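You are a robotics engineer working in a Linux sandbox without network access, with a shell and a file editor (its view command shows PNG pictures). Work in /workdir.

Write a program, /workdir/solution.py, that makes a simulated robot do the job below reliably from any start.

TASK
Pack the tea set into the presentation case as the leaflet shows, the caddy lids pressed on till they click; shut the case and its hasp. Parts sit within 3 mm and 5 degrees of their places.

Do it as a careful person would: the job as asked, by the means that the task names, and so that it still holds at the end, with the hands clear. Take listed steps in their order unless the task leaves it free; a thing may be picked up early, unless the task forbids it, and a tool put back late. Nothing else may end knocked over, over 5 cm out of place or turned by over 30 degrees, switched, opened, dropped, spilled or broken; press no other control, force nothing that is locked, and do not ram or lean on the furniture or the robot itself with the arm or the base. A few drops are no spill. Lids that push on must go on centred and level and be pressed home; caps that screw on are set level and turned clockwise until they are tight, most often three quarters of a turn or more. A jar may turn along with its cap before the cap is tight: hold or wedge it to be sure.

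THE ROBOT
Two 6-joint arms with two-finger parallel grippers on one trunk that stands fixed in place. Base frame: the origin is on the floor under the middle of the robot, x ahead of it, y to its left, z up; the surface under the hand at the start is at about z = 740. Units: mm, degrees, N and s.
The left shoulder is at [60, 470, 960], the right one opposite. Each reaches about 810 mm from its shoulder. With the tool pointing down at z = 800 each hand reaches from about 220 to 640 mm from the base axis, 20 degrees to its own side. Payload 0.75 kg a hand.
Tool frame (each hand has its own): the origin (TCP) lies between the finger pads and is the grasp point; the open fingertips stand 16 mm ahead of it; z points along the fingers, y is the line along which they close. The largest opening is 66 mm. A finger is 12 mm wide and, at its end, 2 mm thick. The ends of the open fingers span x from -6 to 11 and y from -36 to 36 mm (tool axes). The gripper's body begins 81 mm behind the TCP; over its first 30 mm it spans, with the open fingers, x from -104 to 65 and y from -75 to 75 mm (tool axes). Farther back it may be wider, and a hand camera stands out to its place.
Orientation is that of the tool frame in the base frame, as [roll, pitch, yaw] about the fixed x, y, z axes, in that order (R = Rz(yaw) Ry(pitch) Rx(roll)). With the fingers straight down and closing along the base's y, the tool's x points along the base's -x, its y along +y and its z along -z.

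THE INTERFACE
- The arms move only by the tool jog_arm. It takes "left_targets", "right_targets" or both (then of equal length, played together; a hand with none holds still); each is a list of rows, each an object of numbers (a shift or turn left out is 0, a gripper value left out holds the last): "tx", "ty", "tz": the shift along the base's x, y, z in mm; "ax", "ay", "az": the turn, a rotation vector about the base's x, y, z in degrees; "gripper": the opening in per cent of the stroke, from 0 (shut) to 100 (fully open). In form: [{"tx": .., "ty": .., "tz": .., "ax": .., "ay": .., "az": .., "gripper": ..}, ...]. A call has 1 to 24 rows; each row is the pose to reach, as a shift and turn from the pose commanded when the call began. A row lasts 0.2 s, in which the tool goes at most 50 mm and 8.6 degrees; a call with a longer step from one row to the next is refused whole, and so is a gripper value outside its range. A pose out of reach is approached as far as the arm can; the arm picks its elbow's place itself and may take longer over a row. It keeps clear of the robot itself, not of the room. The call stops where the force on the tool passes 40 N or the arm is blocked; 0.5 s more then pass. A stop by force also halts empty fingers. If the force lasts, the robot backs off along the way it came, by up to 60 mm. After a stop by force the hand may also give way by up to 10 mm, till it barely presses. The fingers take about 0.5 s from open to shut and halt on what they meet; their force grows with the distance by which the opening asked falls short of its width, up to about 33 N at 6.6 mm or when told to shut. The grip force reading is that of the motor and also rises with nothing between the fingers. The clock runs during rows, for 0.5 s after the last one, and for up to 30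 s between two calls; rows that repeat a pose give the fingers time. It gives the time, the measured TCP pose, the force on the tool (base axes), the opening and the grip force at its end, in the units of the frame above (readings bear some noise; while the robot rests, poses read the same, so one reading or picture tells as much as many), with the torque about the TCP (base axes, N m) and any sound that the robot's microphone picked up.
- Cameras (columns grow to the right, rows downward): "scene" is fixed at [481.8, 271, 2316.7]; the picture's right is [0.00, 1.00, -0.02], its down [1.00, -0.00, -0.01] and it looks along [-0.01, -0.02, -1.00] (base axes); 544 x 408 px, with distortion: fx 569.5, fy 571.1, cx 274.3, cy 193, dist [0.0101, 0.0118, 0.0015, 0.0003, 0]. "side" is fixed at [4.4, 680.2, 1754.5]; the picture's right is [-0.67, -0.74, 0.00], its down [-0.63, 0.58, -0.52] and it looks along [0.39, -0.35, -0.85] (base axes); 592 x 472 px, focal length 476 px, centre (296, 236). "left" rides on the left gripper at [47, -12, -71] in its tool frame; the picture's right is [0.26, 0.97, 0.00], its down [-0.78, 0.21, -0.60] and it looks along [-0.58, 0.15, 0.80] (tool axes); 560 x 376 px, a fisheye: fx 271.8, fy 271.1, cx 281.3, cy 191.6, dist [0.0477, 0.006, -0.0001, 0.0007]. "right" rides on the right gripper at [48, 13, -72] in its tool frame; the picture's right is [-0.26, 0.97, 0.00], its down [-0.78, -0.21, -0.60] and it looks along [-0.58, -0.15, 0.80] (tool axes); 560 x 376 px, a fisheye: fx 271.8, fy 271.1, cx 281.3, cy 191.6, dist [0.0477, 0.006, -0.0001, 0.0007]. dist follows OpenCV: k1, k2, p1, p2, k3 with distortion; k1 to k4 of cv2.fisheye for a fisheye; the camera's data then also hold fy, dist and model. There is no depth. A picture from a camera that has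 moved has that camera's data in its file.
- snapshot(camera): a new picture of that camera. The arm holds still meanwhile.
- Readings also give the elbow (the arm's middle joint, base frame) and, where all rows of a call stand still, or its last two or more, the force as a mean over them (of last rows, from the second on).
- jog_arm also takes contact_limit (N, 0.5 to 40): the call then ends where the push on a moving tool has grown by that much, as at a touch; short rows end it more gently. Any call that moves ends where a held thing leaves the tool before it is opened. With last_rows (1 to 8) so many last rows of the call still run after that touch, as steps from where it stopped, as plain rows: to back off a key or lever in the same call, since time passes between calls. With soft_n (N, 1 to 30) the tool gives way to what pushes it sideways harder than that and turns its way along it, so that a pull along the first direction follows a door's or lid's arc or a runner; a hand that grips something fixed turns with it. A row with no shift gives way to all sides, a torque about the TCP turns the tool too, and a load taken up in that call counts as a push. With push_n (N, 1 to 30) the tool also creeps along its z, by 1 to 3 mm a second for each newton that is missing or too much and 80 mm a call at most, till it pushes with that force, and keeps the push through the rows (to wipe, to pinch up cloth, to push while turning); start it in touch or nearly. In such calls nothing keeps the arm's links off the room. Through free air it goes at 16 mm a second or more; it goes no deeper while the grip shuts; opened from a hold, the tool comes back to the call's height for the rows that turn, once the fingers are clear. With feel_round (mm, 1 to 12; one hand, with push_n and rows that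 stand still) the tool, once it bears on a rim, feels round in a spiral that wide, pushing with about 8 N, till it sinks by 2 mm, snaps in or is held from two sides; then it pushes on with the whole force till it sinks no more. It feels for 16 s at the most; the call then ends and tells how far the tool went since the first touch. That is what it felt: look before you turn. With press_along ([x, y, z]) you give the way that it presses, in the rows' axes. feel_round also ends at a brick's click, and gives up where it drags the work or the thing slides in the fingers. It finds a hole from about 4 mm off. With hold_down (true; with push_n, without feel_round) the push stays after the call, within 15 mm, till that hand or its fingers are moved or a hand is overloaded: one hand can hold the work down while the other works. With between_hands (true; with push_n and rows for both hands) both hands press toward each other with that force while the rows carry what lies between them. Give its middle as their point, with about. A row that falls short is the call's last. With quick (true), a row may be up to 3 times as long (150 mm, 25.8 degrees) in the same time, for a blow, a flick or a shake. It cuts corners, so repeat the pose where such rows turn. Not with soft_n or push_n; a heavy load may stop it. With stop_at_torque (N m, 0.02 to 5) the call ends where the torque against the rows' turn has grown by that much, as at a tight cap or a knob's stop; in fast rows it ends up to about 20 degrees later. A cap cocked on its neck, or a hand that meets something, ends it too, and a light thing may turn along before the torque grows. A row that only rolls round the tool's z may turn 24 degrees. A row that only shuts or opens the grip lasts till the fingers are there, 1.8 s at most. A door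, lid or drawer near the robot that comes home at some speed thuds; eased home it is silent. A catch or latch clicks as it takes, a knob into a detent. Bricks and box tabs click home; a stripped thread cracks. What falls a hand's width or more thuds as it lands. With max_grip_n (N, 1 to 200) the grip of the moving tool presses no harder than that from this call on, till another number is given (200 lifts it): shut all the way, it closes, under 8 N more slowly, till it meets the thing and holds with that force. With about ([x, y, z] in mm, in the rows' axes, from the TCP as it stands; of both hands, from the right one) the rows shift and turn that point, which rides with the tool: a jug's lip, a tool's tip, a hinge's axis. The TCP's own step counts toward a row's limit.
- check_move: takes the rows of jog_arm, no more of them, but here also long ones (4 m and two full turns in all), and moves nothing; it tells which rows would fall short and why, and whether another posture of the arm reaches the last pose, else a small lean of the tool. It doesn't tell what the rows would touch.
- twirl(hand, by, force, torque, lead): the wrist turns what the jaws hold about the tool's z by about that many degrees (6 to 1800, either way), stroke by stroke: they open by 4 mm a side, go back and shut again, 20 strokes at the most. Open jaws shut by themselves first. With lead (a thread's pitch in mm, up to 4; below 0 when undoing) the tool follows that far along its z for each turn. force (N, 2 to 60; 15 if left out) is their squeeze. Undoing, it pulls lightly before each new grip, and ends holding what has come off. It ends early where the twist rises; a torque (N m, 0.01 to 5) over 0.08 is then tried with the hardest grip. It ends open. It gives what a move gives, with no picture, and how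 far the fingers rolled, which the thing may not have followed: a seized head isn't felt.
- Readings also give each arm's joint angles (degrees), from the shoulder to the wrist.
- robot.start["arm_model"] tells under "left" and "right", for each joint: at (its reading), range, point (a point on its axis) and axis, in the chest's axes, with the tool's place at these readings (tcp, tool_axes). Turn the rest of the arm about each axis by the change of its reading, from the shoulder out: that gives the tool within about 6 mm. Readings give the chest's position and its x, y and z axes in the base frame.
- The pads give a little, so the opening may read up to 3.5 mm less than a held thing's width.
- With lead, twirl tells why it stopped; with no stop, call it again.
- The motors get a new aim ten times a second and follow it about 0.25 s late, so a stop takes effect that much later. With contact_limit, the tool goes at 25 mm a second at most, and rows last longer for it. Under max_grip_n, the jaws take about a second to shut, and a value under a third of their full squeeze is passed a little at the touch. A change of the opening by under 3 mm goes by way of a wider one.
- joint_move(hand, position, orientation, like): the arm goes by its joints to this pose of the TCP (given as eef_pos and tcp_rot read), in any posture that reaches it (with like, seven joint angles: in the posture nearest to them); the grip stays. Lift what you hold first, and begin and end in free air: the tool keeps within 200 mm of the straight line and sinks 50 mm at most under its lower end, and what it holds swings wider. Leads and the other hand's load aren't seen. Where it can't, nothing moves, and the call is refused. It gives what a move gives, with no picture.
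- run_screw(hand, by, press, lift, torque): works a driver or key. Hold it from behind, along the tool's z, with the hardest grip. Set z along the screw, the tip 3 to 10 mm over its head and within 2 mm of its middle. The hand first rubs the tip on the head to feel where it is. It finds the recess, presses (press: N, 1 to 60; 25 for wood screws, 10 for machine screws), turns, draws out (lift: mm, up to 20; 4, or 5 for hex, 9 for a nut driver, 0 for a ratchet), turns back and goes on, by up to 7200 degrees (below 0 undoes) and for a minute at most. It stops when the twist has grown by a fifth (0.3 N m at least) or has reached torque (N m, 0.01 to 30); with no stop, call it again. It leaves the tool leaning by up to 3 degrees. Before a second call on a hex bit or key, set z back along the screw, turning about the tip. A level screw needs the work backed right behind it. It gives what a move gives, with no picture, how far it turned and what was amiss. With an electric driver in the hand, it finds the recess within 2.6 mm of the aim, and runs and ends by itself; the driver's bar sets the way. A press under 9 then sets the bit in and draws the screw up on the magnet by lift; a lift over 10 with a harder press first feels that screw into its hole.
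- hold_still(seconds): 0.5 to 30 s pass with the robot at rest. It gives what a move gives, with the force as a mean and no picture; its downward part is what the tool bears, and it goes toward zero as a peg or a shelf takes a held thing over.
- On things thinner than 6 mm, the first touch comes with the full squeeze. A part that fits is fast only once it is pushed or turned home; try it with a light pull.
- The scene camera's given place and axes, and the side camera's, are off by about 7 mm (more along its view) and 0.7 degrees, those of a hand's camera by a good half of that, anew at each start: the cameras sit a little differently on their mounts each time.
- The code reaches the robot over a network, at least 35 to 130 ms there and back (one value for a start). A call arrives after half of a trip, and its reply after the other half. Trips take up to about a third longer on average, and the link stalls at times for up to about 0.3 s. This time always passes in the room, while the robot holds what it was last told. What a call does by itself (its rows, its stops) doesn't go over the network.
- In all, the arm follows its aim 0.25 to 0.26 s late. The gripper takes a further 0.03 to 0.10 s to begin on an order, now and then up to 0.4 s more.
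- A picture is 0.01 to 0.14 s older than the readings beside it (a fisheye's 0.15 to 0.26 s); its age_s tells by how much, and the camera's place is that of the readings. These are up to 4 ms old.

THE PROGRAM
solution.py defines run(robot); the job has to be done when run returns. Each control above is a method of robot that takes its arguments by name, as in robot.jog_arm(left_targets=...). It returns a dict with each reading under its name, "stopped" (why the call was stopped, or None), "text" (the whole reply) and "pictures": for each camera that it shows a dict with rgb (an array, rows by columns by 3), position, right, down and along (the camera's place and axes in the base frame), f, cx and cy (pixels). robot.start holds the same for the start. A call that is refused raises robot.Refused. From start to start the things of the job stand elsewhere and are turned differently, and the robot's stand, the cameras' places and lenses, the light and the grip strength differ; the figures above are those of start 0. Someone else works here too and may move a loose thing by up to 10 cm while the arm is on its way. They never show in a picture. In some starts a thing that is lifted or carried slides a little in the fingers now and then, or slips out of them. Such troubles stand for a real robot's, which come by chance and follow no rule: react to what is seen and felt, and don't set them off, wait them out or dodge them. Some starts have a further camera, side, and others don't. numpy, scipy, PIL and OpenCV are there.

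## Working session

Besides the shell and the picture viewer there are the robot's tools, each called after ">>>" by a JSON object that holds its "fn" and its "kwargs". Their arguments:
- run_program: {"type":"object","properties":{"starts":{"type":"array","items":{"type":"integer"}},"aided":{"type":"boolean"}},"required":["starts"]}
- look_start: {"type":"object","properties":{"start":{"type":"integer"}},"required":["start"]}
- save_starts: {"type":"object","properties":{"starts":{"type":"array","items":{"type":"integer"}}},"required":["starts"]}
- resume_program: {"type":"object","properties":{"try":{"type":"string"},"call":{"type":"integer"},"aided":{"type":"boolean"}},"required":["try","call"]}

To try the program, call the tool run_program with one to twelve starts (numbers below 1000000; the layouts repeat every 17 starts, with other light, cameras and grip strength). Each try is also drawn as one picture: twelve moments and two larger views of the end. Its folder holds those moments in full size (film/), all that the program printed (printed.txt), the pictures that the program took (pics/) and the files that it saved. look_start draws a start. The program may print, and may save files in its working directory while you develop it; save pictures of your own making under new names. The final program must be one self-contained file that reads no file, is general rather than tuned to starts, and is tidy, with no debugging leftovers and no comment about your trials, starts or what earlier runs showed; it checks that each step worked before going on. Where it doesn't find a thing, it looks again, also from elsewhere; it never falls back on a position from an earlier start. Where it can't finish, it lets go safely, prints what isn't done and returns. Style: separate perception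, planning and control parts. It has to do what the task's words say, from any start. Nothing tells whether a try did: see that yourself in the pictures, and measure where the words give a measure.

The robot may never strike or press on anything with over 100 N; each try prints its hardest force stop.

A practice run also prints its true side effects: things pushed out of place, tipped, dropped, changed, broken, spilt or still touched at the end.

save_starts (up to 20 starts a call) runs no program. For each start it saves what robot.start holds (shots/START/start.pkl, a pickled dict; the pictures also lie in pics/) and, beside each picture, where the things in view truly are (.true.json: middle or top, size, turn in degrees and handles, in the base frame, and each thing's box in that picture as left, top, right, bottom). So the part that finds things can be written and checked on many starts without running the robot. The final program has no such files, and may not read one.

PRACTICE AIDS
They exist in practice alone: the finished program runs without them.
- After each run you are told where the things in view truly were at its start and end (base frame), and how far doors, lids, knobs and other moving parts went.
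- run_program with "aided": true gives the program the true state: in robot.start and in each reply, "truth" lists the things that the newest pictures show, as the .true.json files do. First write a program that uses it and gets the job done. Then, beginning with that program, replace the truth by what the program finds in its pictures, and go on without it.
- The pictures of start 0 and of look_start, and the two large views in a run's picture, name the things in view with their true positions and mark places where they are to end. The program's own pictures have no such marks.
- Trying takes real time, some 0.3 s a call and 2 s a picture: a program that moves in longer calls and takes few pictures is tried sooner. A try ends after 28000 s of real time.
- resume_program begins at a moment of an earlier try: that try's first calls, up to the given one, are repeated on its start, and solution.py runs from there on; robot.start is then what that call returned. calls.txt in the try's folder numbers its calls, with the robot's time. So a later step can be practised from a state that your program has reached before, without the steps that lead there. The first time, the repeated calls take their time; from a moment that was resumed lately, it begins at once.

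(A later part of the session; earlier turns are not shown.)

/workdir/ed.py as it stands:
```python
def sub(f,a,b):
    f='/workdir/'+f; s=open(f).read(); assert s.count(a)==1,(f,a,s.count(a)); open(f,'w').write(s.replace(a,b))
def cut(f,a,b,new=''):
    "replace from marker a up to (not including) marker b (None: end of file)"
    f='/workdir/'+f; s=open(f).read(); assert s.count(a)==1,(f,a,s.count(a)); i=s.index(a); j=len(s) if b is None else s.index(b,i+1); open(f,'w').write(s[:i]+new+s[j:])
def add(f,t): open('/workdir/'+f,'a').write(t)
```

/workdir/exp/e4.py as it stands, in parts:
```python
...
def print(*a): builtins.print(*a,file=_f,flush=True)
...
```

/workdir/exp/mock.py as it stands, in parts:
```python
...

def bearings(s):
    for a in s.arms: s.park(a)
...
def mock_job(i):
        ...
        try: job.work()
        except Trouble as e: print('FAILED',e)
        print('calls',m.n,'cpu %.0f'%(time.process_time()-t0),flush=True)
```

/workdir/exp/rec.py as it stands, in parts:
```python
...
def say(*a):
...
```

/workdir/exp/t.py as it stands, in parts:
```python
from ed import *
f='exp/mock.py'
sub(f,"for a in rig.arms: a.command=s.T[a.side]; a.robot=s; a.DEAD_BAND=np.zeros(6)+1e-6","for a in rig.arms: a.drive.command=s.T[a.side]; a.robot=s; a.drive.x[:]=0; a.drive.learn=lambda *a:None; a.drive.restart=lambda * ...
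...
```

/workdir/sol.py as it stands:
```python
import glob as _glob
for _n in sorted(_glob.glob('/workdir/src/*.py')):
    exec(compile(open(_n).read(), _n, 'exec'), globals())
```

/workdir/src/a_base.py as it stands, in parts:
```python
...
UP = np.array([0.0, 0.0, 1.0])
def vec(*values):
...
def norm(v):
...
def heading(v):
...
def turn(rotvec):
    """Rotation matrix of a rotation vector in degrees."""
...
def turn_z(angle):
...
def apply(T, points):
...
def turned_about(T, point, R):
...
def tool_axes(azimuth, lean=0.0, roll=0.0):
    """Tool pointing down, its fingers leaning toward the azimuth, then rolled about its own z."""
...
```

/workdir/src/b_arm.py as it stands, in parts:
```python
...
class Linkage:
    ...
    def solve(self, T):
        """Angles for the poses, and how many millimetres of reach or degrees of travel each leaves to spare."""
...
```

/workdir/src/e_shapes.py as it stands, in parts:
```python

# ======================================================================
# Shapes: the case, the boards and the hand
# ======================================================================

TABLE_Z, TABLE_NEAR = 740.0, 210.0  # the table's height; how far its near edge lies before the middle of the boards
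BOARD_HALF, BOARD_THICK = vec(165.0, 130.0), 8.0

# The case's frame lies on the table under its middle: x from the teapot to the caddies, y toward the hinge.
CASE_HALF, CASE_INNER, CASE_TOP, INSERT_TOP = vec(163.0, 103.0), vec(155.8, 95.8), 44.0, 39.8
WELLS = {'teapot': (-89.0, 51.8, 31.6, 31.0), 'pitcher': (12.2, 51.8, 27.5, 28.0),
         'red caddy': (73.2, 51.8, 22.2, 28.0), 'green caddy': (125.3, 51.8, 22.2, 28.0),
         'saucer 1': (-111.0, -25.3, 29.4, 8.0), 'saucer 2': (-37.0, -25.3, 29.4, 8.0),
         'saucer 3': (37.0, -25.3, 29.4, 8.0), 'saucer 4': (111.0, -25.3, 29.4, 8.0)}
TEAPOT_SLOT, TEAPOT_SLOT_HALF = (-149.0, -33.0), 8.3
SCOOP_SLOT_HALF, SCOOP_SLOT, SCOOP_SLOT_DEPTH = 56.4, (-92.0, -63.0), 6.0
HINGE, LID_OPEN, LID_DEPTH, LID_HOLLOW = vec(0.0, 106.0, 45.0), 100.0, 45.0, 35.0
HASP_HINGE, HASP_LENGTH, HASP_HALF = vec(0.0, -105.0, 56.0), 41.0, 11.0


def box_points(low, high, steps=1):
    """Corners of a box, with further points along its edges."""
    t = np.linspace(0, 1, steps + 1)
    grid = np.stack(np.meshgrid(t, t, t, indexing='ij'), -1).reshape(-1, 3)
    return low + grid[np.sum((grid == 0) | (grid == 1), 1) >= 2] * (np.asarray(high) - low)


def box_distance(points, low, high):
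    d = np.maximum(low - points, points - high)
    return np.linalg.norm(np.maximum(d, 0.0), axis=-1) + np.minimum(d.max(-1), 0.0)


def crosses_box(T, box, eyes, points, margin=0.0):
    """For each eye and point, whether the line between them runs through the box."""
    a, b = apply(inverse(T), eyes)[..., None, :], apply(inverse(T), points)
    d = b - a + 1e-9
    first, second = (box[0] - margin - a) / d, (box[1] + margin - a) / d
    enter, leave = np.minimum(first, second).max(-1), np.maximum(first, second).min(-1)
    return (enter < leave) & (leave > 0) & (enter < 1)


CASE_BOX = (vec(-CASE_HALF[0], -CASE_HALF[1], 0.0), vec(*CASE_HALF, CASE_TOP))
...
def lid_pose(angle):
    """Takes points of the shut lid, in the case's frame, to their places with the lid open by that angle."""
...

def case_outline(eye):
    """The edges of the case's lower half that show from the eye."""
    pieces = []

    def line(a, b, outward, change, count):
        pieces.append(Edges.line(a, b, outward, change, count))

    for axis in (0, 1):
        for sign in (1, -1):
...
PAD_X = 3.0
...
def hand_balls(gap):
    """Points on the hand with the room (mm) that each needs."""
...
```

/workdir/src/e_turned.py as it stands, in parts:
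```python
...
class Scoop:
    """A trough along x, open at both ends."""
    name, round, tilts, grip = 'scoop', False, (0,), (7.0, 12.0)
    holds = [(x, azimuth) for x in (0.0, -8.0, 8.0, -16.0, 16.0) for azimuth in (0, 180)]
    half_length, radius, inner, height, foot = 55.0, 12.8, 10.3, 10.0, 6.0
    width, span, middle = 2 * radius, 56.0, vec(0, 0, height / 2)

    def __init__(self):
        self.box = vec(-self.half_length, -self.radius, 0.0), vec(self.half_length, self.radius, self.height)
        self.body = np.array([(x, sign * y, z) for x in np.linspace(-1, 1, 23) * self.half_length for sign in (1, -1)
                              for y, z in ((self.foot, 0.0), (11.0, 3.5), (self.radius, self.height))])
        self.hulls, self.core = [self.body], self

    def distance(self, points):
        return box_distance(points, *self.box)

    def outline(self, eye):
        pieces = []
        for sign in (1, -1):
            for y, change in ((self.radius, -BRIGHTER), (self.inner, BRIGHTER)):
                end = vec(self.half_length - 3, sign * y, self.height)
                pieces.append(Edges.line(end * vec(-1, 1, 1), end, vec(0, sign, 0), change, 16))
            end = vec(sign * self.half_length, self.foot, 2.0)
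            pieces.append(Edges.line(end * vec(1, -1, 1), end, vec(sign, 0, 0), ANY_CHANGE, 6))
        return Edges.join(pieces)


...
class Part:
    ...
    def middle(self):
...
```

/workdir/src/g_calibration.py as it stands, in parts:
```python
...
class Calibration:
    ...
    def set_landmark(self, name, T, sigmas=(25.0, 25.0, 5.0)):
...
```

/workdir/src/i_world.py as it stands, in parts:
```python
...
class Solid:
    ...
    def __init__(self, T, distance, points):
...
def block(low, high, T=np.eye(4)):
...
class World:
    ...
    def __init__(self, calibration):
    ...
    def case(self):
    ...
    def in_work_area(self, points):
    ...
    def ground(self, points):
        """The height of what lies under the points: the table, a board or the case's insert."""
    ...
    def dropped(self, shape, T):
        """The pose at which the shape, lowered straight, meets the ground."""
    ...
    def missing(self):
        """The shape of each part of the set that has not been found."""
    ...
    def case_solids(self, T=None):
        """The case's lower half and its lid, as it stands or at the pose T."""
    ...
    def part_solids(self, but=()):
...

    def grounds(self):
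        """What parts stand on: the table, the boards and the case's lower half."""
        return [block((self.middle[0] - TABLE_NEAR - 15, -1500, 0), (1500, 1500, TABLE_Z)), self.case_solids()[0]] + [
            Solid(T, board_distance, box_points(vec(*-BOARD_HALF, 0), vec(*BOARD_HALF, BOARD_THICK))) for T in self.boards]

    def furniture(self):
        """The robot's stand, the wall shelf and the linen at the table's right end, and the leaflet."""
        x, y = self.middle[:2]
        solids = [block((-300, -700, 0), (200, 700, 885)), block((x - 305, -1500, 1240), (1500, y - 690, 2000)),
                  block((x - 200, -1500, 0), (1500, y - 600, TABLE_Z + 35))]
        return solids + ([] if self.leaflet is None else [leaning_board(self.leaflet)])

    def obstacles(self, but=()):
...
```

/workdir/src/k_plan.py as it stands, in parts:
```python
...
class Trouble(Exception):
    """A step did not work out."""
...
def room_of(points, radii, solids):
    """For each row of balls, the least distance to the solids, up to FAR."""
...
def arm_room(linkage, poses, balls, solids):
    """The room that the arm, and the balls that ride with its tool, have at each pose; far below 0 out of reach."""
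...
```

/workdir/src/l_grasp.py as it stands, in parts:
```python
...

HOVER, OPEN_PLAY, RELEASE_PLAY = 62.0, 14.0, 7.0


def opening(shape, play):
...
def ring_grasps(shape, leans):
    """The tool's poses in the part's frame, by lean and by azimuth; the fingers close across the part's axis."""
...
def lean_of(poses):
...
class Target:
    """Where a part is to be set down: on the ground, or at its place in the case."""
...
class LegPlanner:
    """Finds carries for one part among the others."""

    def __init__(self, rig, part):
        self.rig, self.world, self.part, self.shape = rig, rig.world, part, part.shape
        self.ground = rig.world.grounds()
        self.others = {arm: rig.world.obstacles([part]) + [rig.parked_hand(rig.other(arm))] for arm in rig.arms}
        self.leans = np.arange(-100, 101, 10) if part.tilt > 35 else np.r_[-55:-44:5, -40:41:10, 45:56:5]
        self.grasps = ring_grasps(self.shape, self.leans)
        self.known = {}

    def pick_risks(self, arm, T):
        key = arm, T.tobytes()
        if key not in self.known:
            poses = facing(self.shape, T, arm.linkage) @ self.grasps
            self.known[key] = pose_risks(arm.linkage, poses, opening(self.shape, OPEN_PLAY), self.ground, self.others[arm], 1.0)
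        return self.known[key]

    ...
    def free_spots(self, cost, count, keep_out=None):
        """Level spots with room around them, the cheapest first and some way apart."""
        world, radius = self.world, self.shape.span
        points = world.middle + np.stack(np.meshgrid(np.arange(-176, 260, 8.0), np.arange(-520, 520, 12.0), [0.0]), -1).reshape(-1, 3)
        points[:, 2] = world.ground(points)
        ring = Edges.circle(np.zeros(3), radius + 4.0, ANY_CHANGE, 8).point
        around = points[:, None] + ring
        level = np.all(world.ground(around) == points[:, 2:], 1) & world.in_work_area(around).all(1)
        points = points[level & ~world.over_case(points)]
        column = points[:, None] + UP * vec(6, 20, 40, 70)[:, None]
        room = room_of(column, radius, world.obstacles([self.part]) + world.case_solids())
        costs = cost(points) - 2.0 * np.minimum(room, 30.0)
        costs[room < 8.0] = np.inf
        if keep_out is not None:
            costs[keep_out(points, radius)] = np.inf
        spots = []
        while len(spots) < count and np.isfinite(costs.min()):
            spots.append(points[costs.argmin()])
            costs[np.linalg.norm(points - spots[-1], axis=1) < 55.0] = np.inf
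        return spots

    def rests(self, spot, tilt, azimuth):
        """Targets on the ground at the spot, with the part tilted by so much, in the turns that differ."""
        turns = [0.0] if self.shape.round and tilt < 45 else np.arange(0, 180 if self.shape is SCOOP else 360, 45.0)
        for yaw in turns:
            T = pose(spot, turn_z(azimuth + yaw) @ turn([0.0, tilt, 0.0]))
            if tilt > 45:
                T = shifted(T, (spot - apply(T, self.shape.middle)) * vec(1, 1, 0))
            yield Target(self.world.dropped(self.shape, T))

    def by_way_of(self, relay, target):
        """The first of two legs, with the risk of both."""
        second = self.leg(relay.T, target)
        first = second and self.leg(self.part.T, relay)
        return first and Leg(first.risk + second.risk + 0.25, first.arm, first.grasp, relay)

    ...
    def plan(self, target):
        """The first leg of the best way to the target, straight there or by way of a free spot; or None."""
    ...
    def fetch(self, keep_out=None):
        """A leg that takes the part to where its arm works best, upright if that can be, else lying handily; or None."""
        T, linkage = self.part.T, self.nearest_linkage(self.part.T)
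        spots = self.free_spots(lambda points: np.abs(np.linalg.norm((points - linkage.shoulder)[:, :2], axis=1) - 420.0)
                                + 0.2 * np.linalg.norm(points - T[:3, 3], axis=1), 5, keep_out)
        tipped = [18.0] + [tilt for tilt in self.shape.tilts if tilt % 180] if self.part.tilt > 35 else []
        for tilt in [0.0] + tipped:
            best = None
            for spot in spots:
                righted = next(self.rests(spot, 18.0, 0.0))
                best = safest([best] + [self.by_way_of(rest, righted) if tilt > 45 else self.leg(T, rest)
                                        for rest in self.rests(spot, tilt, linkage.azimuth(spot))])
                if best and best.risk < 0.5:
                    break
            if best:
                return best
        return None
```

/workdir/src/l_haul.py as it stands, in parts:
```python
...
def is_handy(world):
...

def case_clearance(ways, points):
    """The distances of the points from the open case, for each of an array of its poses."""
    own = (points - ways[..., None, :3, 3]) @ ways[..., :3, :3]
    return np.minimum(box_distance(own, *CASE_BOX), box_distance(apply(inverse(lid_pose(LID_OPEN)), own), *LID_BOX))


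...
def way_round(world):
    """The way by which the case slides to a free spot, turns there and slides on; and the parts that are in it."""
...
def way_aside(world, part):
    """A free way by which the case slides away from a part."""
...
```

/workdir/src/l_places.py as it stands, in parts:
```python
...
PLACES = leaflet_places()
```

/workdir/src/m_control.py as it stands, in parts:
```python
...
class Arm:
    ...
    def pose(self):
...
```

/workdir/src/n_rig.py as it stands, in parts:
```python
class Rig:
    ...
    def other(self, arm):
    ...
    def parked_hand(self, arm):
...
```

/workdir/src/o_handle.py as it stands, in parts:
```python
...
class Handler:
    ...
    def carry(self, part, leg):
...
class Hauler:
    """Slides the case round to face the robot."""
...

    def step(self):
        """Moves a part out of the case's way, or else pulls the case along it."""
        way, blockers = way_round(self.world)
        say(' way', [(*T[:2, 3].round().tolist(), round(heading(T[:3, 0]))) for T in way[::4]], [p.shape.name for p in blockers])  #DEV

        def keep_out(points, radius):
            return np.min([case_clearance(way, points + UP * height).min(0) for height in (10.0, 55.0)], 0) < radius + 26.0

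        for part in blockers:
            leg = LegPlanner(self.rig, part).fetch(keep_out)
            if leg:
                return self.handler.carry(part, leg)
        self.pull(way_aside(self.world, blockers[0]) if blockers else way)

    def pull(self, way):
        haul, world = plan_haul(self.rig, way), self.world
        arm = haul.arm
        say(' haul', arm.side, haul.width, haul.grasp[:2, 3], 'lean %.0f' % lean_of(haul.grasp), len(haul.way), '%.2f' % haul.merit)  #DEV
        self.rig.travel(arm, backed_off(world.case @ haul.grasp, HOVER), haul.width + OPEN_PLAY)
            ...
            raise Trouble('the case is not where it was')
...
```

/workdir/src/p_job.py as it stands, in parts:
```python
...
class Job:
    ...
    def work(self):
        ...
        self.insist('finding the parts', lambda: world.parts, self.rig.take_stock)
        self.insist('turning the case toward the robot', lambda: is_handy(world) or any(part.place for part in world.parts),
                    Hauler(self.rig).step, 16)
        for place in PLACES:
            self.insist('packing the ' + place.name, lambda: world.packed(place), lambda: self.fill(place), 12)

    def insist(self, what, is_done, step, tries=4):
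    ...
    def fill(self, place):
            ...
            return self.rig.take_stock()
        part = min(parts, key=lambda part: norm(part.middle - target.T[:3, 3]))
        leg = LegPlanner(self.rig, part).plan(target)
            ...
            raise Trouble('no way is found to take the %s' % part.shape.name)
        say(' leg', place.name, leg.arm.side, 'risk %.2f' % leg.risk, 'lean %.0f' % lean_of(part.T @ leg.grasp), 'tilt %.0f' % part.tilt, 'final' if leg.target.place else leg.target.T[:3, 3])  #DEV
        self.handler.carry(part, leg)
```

View /workdir/v/a.png

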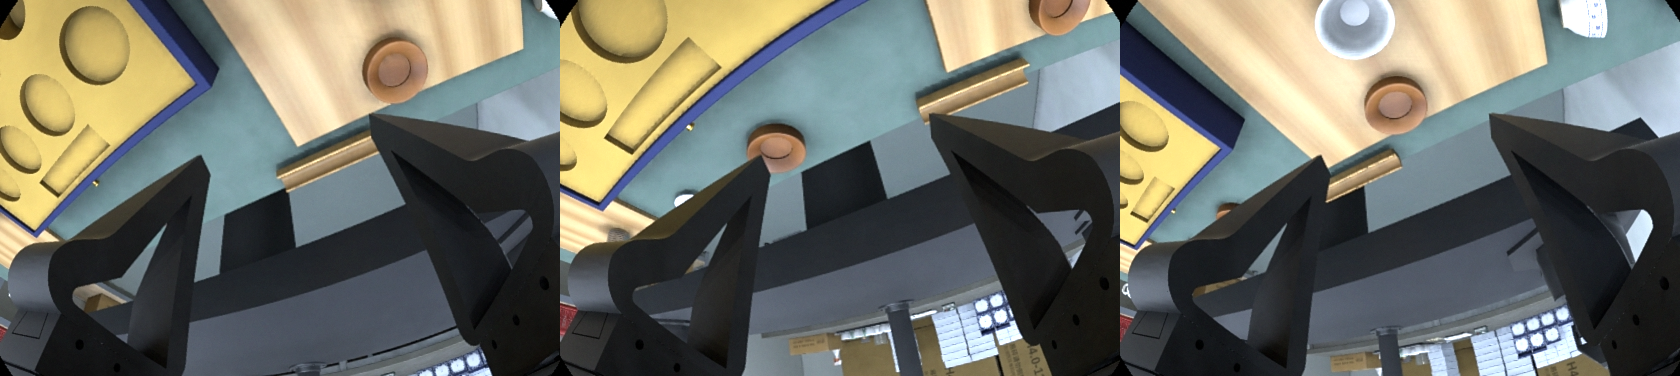

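```bash
cd /workdir && ./py - <<'E'
from ed import *
sub('src/i_world.py',"block((-300, -700, 0), (200, 700, 885))","block((-300, -700, 0), (176, 700, 872))")
sub('src/i_world.py','''    def grounds(self):
        """What parts stand on: the table, the boards and the case's lower half."""''','''    def grounds(self, case=None):
        """What parts stand on: the table, the boards and the case's lower half."""''')
sub('src/i_world.py',"(1500, 1500, TABLE_Z)), self.case_solids()[0]]","(1500, 1500, TABLE_Z)), self.case_solids(case)[0]]")
cut('src/l_grasp.py','''    def __init__(self, rig, part):''','''    def pick_risks''','''    def __init__(self, rig, part, but=(), case=None):
        """The parts in but are left out, and the case may be taken to stand at another pose."""
        world = rig.world
        self.rig, self.world, self.part, self.shape = rig, world, part, part.shape
        self.ground = world.grounds(case)
        self.obstacles = world.furniture() + world.case_solids(case)[1:] + world.part_solids([part, *but])
        self.others = {arm: self.obstacles + [rig.parked_hand(rig.other(arm))] for arm in rig.arms}
        self.leans = np.arange(-100, 101, 10) if part.tilt > 35 else np.r_[-55:-44:5, -40:41:10, 45:56:5]
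        self.grasps = ring_grasps(self.shape, self.leans)
        self.known = {}

    def can_take(self):
        return any(self.pick_risks(arm, self.part.T).min() < RISKY for arm in self.rig.arms)

''')
sub('src/l_grasp.py',"HOVER, OPEN_PLAY, RELEASE_PLAY = 62.0, 14.0, 7.0\n","HOVER, OPEN_PLAY, RELEASE_PLAY = 62.0, 14.0, 7.0\nRISKY = 4.0\n")
sub('src/l_grasp.py',"world, radius = self.world, self.shape.span","world, radius = self.world, self.shape.core.span")
sub('src/l_grasp.py',"room_of(column, radius, world.obstacles([self.part]) + world.case_solids())","room_of(column, radius, self.obstacles + world.case_solids())")
sub('src/l_grasp.py',"costs[keep_out(points, radius)] = np.inf","costs[keep_out(points, self.shape.span)] = np.inf")
sub('src/l_grasp.py','''            yield Target(self.world.dropped(self.shape, T))
''','''            T = self.world.dropped(self.shape, T)
            if room_of(apply(T, np.vstack(self.shape.hulls))[None], 0.0, self.obstacles + self.world.case_solids())[0] > 5.0:
                yield Target(T)
''')
sub('src/l_grasp.py','''                righted = next(self.rests(spot, 18.0, 0.0))
''','''                righted = Target(self.world.dropped(self.shape, pose(spot, turn([0.0, 18.0, 0.0]))))
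''')
add('src/l_grasp.py','''

def plan_leg(rig, parts, target):
    """One of the parts with its next leg toward the target; or a neighbour that hinders it, with a leg out of the way."""
    plans = []
    for part in sorted(parts, key=lambda part: norm(part.middle - target.T[:3, 3])):
        leg = LegPlanner(rig, part).plan(target)
        if leg and leg.risk < RISKY:
            return part, leg
        plans += [(part, leg)] if leg else []
    for part in parts:
        if not LegPlanner(rig, part).can_take():
            near = [other for other in rig.world.parts if not other.place and 0.0 < norm(other.middle - part.middle) < 160.0]
            near.sort(key=lambda other: norm(other.middle - part.middle))
            for but in [[other] for other in near] + [near[:count] for count in range(2, len(near) + 1)]:
                leg = LegPlanner(rig, part, but).can_take() and LegPlanner(rig, but[0]).fetch(
                    lambda points, radius: np.linalg.norm(points - part.middle, axis=1) < 150.0)
                if leg:
                    return but[0], leg
    if not plans:
        raise Trouble('no way is found to take the %s' % parts[0].shape.name)
    return min(plans, key=lambda plan: plan[1].risk)
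''')
cut('src/p_job.py',"        part = min(parts, key=lambda","        say(' leg'","        part, leg = plan_leg(self.rig, parts, target)\n")
sub('src/l_haul.py','''def case_clearance(ways, points):''','''def stranded(rig, case):
    """The parts that the case, at that pose, would keep the hands from."""
    parts = rig.world.parts
    return [part for part in parts if case_clearance(case, part.middle[None])[0] < 130.0
            and not LegPlanner(rig, part, parts, case).can_take()]


def case_clearance(ways, points):''')
cut('src/o_handle.py','''    def step(self):''','''    def pull(self''','''    def is_done(self):
        return is_handy(self.world) and not stranded(self.rig, self.world.case)

    def step(self):
        """Moves a part out of the case's way, or the case away from such a part, or else pulls the case along its way."""
        way, blockers = way_round(self.world)
        blockers += [part for part in stranded(self.rig, self.world.case if is_handy(self.world) else way[-1])
                     if part not in blockers]
        say(' way', [(*T[:2, 3].round().tolist(), round(heading(T[:3, 0]))) for T in way[::4]], [p.shape.name for p in blockers])  #DEV

        def keep_out(points, radius):
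            return np.min([case_clearance(way, points + UP * height).min(0) for height in (10.0, 55.0)], 0) < radius + 26.0

        if blockers:
            legs = {part: LegPlanner(self.rig, part).fetch(keep_out) for part in blockers}
            part = min(blockers, key=lambda part: legs[part].risk if legs[part] else np.inf)
            way = way_aside(self.world, part)
            if legs[part] and (legs[part].risk < RISKY or len(way) < 2):
                return self.handler.carry(part, legs[part])
        self.pull(way)

''')
cut('src/p_job.py',"        self.insist('turning the case","        for place in PLACES","""        hauler = Hauler(self.rig)
        self.insist('turning the case toward the robot', lambda: any(part.place for part in world.parts) or hauler.is_done(), hauler.step, 16)
""")
sub('exp/mock.py',"def bearings(s):","def stock(s): raise SystemExit('stock wanted: '+str([x.name for x in s.world.missing()]))\nRig.take_stock=stock\ndef bearings(s):")
sub('exp/mock.py',"except Trouble as e:","except (Trouble,SystemExit) as e:")
E
(timeout 570 ./py exp/mock.py 0 1 2 3 4 5 6 7  > /tmp/m1.txt 2>&1 &  timeout 570 ./py exp/mock.py 13 14 16 15 11 > /tmp/m2.txt 2>&1; wait); cat /tmp/m1.txt /tmp/m2.txt | grep -v -E "risk 0\.[0-9].*" | cut -c1-170
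```

```text
===== 0 [502.77 179.29] [462. 140.]
 way [(503.0, 179.0, -10), (446.0, 170.0, -10), (446.0, 170.0, -33), (446.0, 170.0, -56), (446.0, 170.0, -79), (457.0, 150.0, -90)] ['sieve', 'saucer', 'cup']
 way [(503.0, 179.0, -10), (446.0, 170.0, -10), (446.0, 170.0, -33), (446.0, 170.0, -56), (446.0, 170.0, -79), (457.0, 150.0, -90)] ['sieve', 'cup']
 way [(503.0, 179.0, -10), (446.0, 170.0, -10), (446.0, 170.0, -33), (446.0, 170.0, -56), (446.0, 170.0, -79), (457.0, 150.0, -90)] ['cup']
 way [(503.0, 179.0, -10), (446.0, 170.0, -10), (446.0, 170.0, -33), (446.0, 170.0, -56), (446.0, 170.0, -79), (457.0, 150.0, -90)] []
 haul left 48.300000000000004 [-34.   -78.85] lean 0 21 1.29
 leg scoop right risk 3.91 lean 0 tilt 0 [ 358. -104.  748.]
 leg scoop left risk 3.54 lean 20 tilt 0 final
calls 436 cpu 81
===== 1 [556.02  83.94] [444.  34.]
 way [(556.0, 84.0, -13), (542.0, 54.0, -19), (542.0, 54.0, -43), (542.0, 54.0, -66), (542.0, 54.0, -90), (491.0, 38.0, -90)] ['cup']
 way [(556.0, 84.0, -13), (542.0, 54.0, -19), (542.0, 54.0, -43), (542.0, 54.0, -66), (542.0, 54.0, -90), (491.0, 38.0, -90)] []
 haul left 48.300000000000004 [-108.    -78.85] lean 0 21 1.28
 leg cup 2 right risk 1.25 lean 45 tilt 0 final
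 leg scoop right risk 2.00 lean 0 tilt 0 [292.  -6. 740.]
 leg scoop left risk 1.63 lean 10 tilt 0 final
calls 441 cpu 35
===== 2 [601.33  74.49] [464.  70.]
 way [(601.0, 74.0, 10), (558.0, 70.0, 4), (558.0, 70.0, -19), (558.0, 70.0, -43), (558.0, 70.0, -66), (558.0, 70.0, -90), (494.0, 70.0, -90)] ['red caddy', 'infuser']
 way [(601.0, 74.0, 10), (558.0, 70.0, 4), (558.0, 70.0, -19), (558.0, 70.0, -43), (558.0, 70.0, -66), (558.0, 70.0, -90), (494.0, 70.0, -90)] ['infuser']
 way [(601.0, 74.0, 10), (558.0, 70.0, 4), (558.0, 70.0, -19), (558.0, 70.0, -43), (558.0, 70.0, -66), (558.0, 70.0, -90), (494.0, 70.0, -90)] []
 haul left 22.599999999999994 [-151.7   -25.48] lean 10 24 0.93
 leg red caddy left risk 1.06 lean 0 tilt 0 [336.  42. 740.]
 leg cup 3 right risk 1.01 lean 40 tilt 0 final
 leg scoop right risk 2.02 lean 0 tilt 0 [312.   6. 740.]
 leg scoop left risk 1.65 lean 10 tilt 0 final
calls 453 cpu 37
===== 3 [529.43  21.4 ] [504.  10.]
 way [(529.0, 21.0, -90), (478.0, 10.0, -90)] ['cup']
 way [(529.0, 21.0, -90), (478.0, 10.0, -90)] []
 haul right 48.300000000000004 [108.   -78.85] lean 0 4 1.29
 leg cup 3 right risk 2.20 lean 55 tilt 0 [ 472. -342.  748.]
 leg scoop right risk 1.61 lean 4 tilt 6 final
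calls 441 cpu 28
===== 4 [548.5   12.75] [506.  12.]
 way [(548.0, 13.0, -87), (494.0, 12.0, -87)] ['sieve']
 way [(548.0, 13.0, -87), (494.0, 12.0, -87)] []
 haul left 48.300000000000004 [-108.    -78.85] lean 0 5 1.29
 leg pitcher left risk 1.40 lean 59 tilt 89 final
 leg cup 4 right risk 1.08 lean 18 tilt 62 [ 450.   -304.    751.79]
 leg scoop right risk 1.98 lean 5 tilt 5 final
calls 428 cpu 56
===== 13 [468.26  72.12] [466.  68.]
 way [(468.0, 72.0, -90)] ['cup']
 haul left 48.300000000000004 [ 40.   -78.85] lean 0 2 1.29
 leg saucer 3 right risk 1.43 lean 40 tilt 0 [290. -56. 740.]
 leg cup 2 right risk 3.26 lean 55 tilt 0 [ 290. -116.  740.]
 leg scoop right risk 5.25 lean 20 tilt 0 final
calls 393 cpu 27
===== 14 [494.49 -31.94] [456. -26.]
 leg teapot left risk 1.09 lean 10 tilt 0 final
 leg scoop right risk 1.67 lean 10 tilt 0 final
calls 399 cpu 44
===== 16 [ 652.2  -158.84] [ 458. -148.]
 way [(652.0, -159.0, -179), (589.0, -163.0, -179), (526.0, -168.0, -179), (526.0, -168.0, -155), (526.0, -168.0, -132), (526.0, -168.0, -108), (514.0, -163.0, -90)] ['sa
 way [(652.0, -159.0, -179), (589.0, -163.0, -179), (526.0, -168.0, -179), (526.0, -168.0, -155), (526.0, -168.0, -132), (526.0, -168.0, -108), (514.0, -163.0, -90)] ['gr
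 way [(652.0, -159.0, -179), (589.0, -163.0, -179), (526.0, -168.0, -179), (526.0, -168.0, -155), (526.0, -168.0, -132), (526.0, -168.0, -108), (514.0, -163.0, -90)] []
 haul right 48.300000000000004 [110.82 -78.85] lean 10 27 1.27
 leg teapot left risk 1.35 lean 13 tilt 19 [282.  -8. 740.]
 leg cup 4 right risk 1.08 lean 40 tilt 0 final
 leg scoop right risk 1.69 lean 10 tilt 0 final
calls 419 cpu 29
===== 15 [623.48 217.54] [498. 226.]
 way [(623.0, 218.0, -19), (567.0, 217.0, -19), (510.0, 216.0, -19), (510.0, 216.0, -43), (510.0, 216.0, -66), (510.0, 216.0, -90)] ['saucer', 'saucer', 'pitcher', 'green
 way [(623.0, 218.0, -19), (567.0, 217.0, -19), (510.0, 216.0, -19), (510.0, 216.0, -43), (510.0, 216.0, -66), (510.0, 216.0, -90)] ['saucer', 'saucer', 'green caddy']
 way [(623.0, 218.0, -19), (567.0, 217.0, -19), (510.0, 216.0, -19), (510.0, 216.0, -43), (510.0, 216.0, -66), (510.0, 216.0, -90)] ['saucer', 'green caddy']
 way [(623.0, 218.0, -19), (567.0, 217.0, -19), (510.0, 216.0, -19), (510.0, 216.0, -43), (510.0, 216.0, -66), (510.0, 216.0, -90)] ['green caddy']
 way [(623.0, 218.0, -19), (567.0, 217.0, -19), (510.0, 216.0, -19), (510.0, 216.0, -43), (510.0, 216.0, -66), (510.0, 216.0, -90)] []
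 haul left 48.300000000000004 [-108.    -78.85] lean 0 23 1.29
 leg cup 2 right risk 1.39 lean 45 tilt 0 [322.  42. 740.]
 leg scoop right risk 2.17 lean 5 tilt 5 [410. -42. 748.]
 leg scoop left risk 1.78 lean 10 tilt 0 final
calls 465 cpu 59
===== 11 [548.09  60.36] [468.  66.]
 way [(548.0, 60.0, 179), (494.0, 66.0, 179), (494.0, 66.0, -158), (494.0, 66.0, -136), (494.0, 66.0, -113), (494.0, 66.0, -90)] ['saucer', 'saucer', 'red caddy', 'cup']
 way [(548.0, 60.0, 179), (494.0, 66.0, 179), (494.0, 66.0, -158), (494.0, 66.0, -136), (494.0, 66.0, -113), (494.0, 66.0, -90)] ['saucer', 'red caddy', 'cup']
 way [(548.0, 60.0, 179), (494.0, 66.0, 179), (494.0, 66.0, -158), (494.0, 66.0, -136), (494.0, 66.0, -113), (494.0, 66.0, -90)] ['saucer', 'cup']
 way [(548.0, 60.0, 179), (494.0, 66.0, 179), (494.0, 66.0, -158), (494.0, 66.0, -136), (494.0, 66.0, -113), (494.0, 66.0, -90)] ['saucer']
 haul left 48.300000000000004 [ 34.   -78.85] lean 0 5 1.29
 way [(498.0, 120.0, 179), (494.0, 66.0, 179), (494.0, 66.0, -158), (494.0, 66.0, -136), (494.0, 66.0, -113), (494.0, 66.0, -90)] ['saucer']
 way [(498.0, 120.0, 179), (494.0, 66.0, 179), (494.0, 66.0, -158), (494.0, 66.0, -136), (494.0, 66.0, -113), (494.0, 66.0, -90)] []
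 haul left 48.300000000000004 [-40.   -78.85] lean 0 21 1.29
 leg scoop right risk 4.70 lean 20 tilt 0 final
calls 465 cpu 59
```

```bash
cd /workdir && ./py - <<'E'
from ed import *
sub('src/e_turned.py',"'scoop', False, (0,), (7.0, 12.0)","'scoop', False, (0,), (9.0, 12.0)")
sub('src/l_grasp.py',"world, radius = self.world, self.shape.core.span","world, radius = self.world, min(self.shape.span, 28.0)")
cut('src/l_grasp.py','''            if room_of(apply(T, np.vstack''','''    def by_way_of''','''            points = apply(T, np.vstack(self.shape.hulls))
            low = points[points[:, 2] < spot[2] + 12.0]
            if (np.all(self.world.ground(low) == spot[2]) and self.world.in_work_area(low - vec(8, 0, 0)).all()
                    and room_of(points[None], 0.0, self.obstacles + self.world.case_solids())[0] > 5.0):
                yield Target(T)

''')
sub('src/e_shapes.py','''def case_outline(eye):''','''def hasp_pose(lid_angle, angle):
    """The same for points of the hasp, which sticks out at an angle of 0 and is shut at 90."""
    return lid_pose(lid_angle) @ turned_about(pose(), HASP_HINGE, turn([angle, 0.0, 0.0]))


def case_outline(eye):''')
open('/workdir/src/l_shut.py','w').write('''

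# ======================================================================
# Planning: leading the lid home by its hasp, and pushing the hasp down. Poses are in the case's frame.
# ======================================================================

HASP_PINCH, HASP_PUSH = HASP_HINGE - vec(0.0, 26.0, 0.0), HASP_HINGE - vec(0.0, 33.0, -2.0)


def lid_sweep(lid_angle, first_lean, last_lean, skew):
    """The tool's poses while it pinches the hasp's edges and leads the lid down, slowly at the end."""
    angles = np.r_[np.arange(lid_angle, 10.0, -3.5), np.arange(min(lid_angle, 10.0), -0.1, -1.0)]
    return np.array([pose(apply(lid_pose(angle), HASP_PINCH),
                          tool_axes(90.0 + skew * share ** 2, last_lean + share * (first_lean - last_lean)))
                     for angle, share in zip(angles, angles / LID_OPEN)]) @ pose(-vec(PAD_X, 0.0, 7.0))


def hasp_sweep(lean, skew):
    """The tool's poses while its shut fingertips push the hasp round, from well above it."""
    return np.array([pose(apply(hasp_pose(0.0, angle), HASP_PUSH), tool_axes(90.0 + skew, lean))
                     for angle in range(-25, 91, 5)]) @ pose(-vec(1.0, 0.0, 16.0))


def plan_sweep(rig, sweeps, gap):
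    """The arm and the sweep, of some with their costs, that leave it the most reach and room."""
    world, plans = rig.world, []
    for arm in rig.arms:
        solids = world.furniture() + world.part_solids([part for part in world.parts if part.place]) + [
            world.grounds()[0], rig.parked_hand(rig.other(arm))]
        for sweep, cost in sweeps:
            poses = world.case @ np.vstack([[sweep[0] @ pose(-35.0 * UP)], sweep])
            angles, spare = arm.linkage.solve(poses)
            if spare.min() > 1.0 and np.abs(np.diff(angles, axis=0)).max() < 25.0:
                room = arm_room(arm.linkage, poses, hand_balls(gap), solids).min()
                plans += [(min(spare.min(), 20.0) + min(room, 12.0) - cost, arm, sweep)] * bool(room > 3.0)
    if not plans:
        raise Trouble('it is out of reach')
    return max(plans, key=lambda plan: plan[0])[1:]


def plan_lid(rig):
    return plan_sweep(rig, [(lid_sweep(rig.world.lid_angle, first, last, skew), 0.7 * abs(skew) + 0.1 * abs(last - 40))
                            for first in range(50, 101, 10) for last in (30, 40, 50) for skew in range(-24, 25, 8)], 45.0)


def plan_hasp(rig):
    return plan_sweep(rig, [(hasp_sweep(lean, skew), 0.4 * abs(skew) + 0.3 * abs(lean - 42))
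                            for lean in (34, 42, 50) for skew in range(-24, 25, 8)], 0.0)
''')
E
cat > /tmp/t.py <<'E'
import sys
sys.argv=['x']
from mock import *
job,m=mock_job(13); w=job.world; rig=job.rig; w.parts=[]
for x in (445,470,494,504):
  for y in (-150,-60,0,60,130,230):
    w.calibration.set_landmark('case',pose([x,y,740],turn_z(-90))); w.middle=vec(470,y,740); w.leaflet=None; s=''
    for f in (plan_lid,plan_hasp):
        try:
            a,S=f(rig); P=w.case@S; an,sp=a.linkage.solve(P); s+=' | %s lean %.0f..%.0f skew %.0f spare %.0f'%(a.side,lean_of(P[0]),lean_of(P[-1]),heading(P[0,:3,2]),sp.min())
        except Trouble as e: s+=' | none'
    print(x,y,s)
E
./py /tmp/t.py
```

```text
445 -150  | right lean 50..40 skew 0 spare 34 | right lean 34..34 skew 0 spare 28
445 -60  | right lean 60..40 skew 0 spare 33 | right lean 34..34 skew 0 spare 36
445 0  | right lean 80..40 skew 0 spare 18 | left lean 34..34 skew 0 spare 36
445 60  | left lean 60..40 skew 0 spare 33 | left lean 34..34 skew 0 spare 36
445 130  | left lean 50..40 skew 0 spare 35 | left lean 34..34 skew 0 spare 29
445 230  | left lean 50..40 skew 0 spare 25 | left lean 34..34 skew 0 spare 22
470 -150  | right lean 50..40 skew 0 spare 32 | right lean 42..42 skew 0 spare 31
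470 -60  | right lean 70..40 skew 0 spare 35 | right lean 42..42 skew 0 spare 38
470 0  | left lean 80..40 skew -8 spare 24 | left lean 42..42 skew 0 spare 32
470 60  | left lean 70..40 skew 0 spare 35 | left lean 42..42 skew 0 spare 38
470 130  | left lean 50..40 skew 0 spare 34 | left lean 42..42 skew 0 spare 33
470 230  | left lean 50..40 skew 0 spare 23 | left lean 34..34 skew 0 spare 21
494 -150  | right lean 50..40 skew 0 spare 31 | right lean 42..42 skew 0 spare 30
494 -60  | right lean 80..40 skew 0 spare 25 | right lean 42..42 skew 0 spare 37
494 0  | right lean 80..40 skew 16 spare 24 | left lean 42..42 skew 0 spare 30
494 60  | left lean 80..40 skew 0 spare 25 | left lean 42..42 skew 0 spare 37
494 130  | left lean 50..40 skew 0 spare 21 | left lean 42..42 skew 0 spare 31
494 230  | left lean 50..40 skew 0 spare 22 | left lean 34..34 skew 0 spare 19
504 -150  | right lean 50..40 skew 0 spare 25 | right lean 42..42 skew 0 spare 30
504 -60  | right lean 80..40 skew 0 spare 26 | right lean 42..42 skew 0 spare 37
504 0  | right lean 80..40 skew 16 spare 18 | left lean 42..42 skew 0 spare 29
504 60  | left lean 80..40 skew 0 spare 26 | left lean 42..42 skew 0 spare 37
504 130  | left lean 60..40 skew 0 spare 32 | left lean 42..42 skew 0 spare 31
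504 230  | left lean 50..40 skew 0 spare 22 | left lean 42..42 skew 8 spare 23
```

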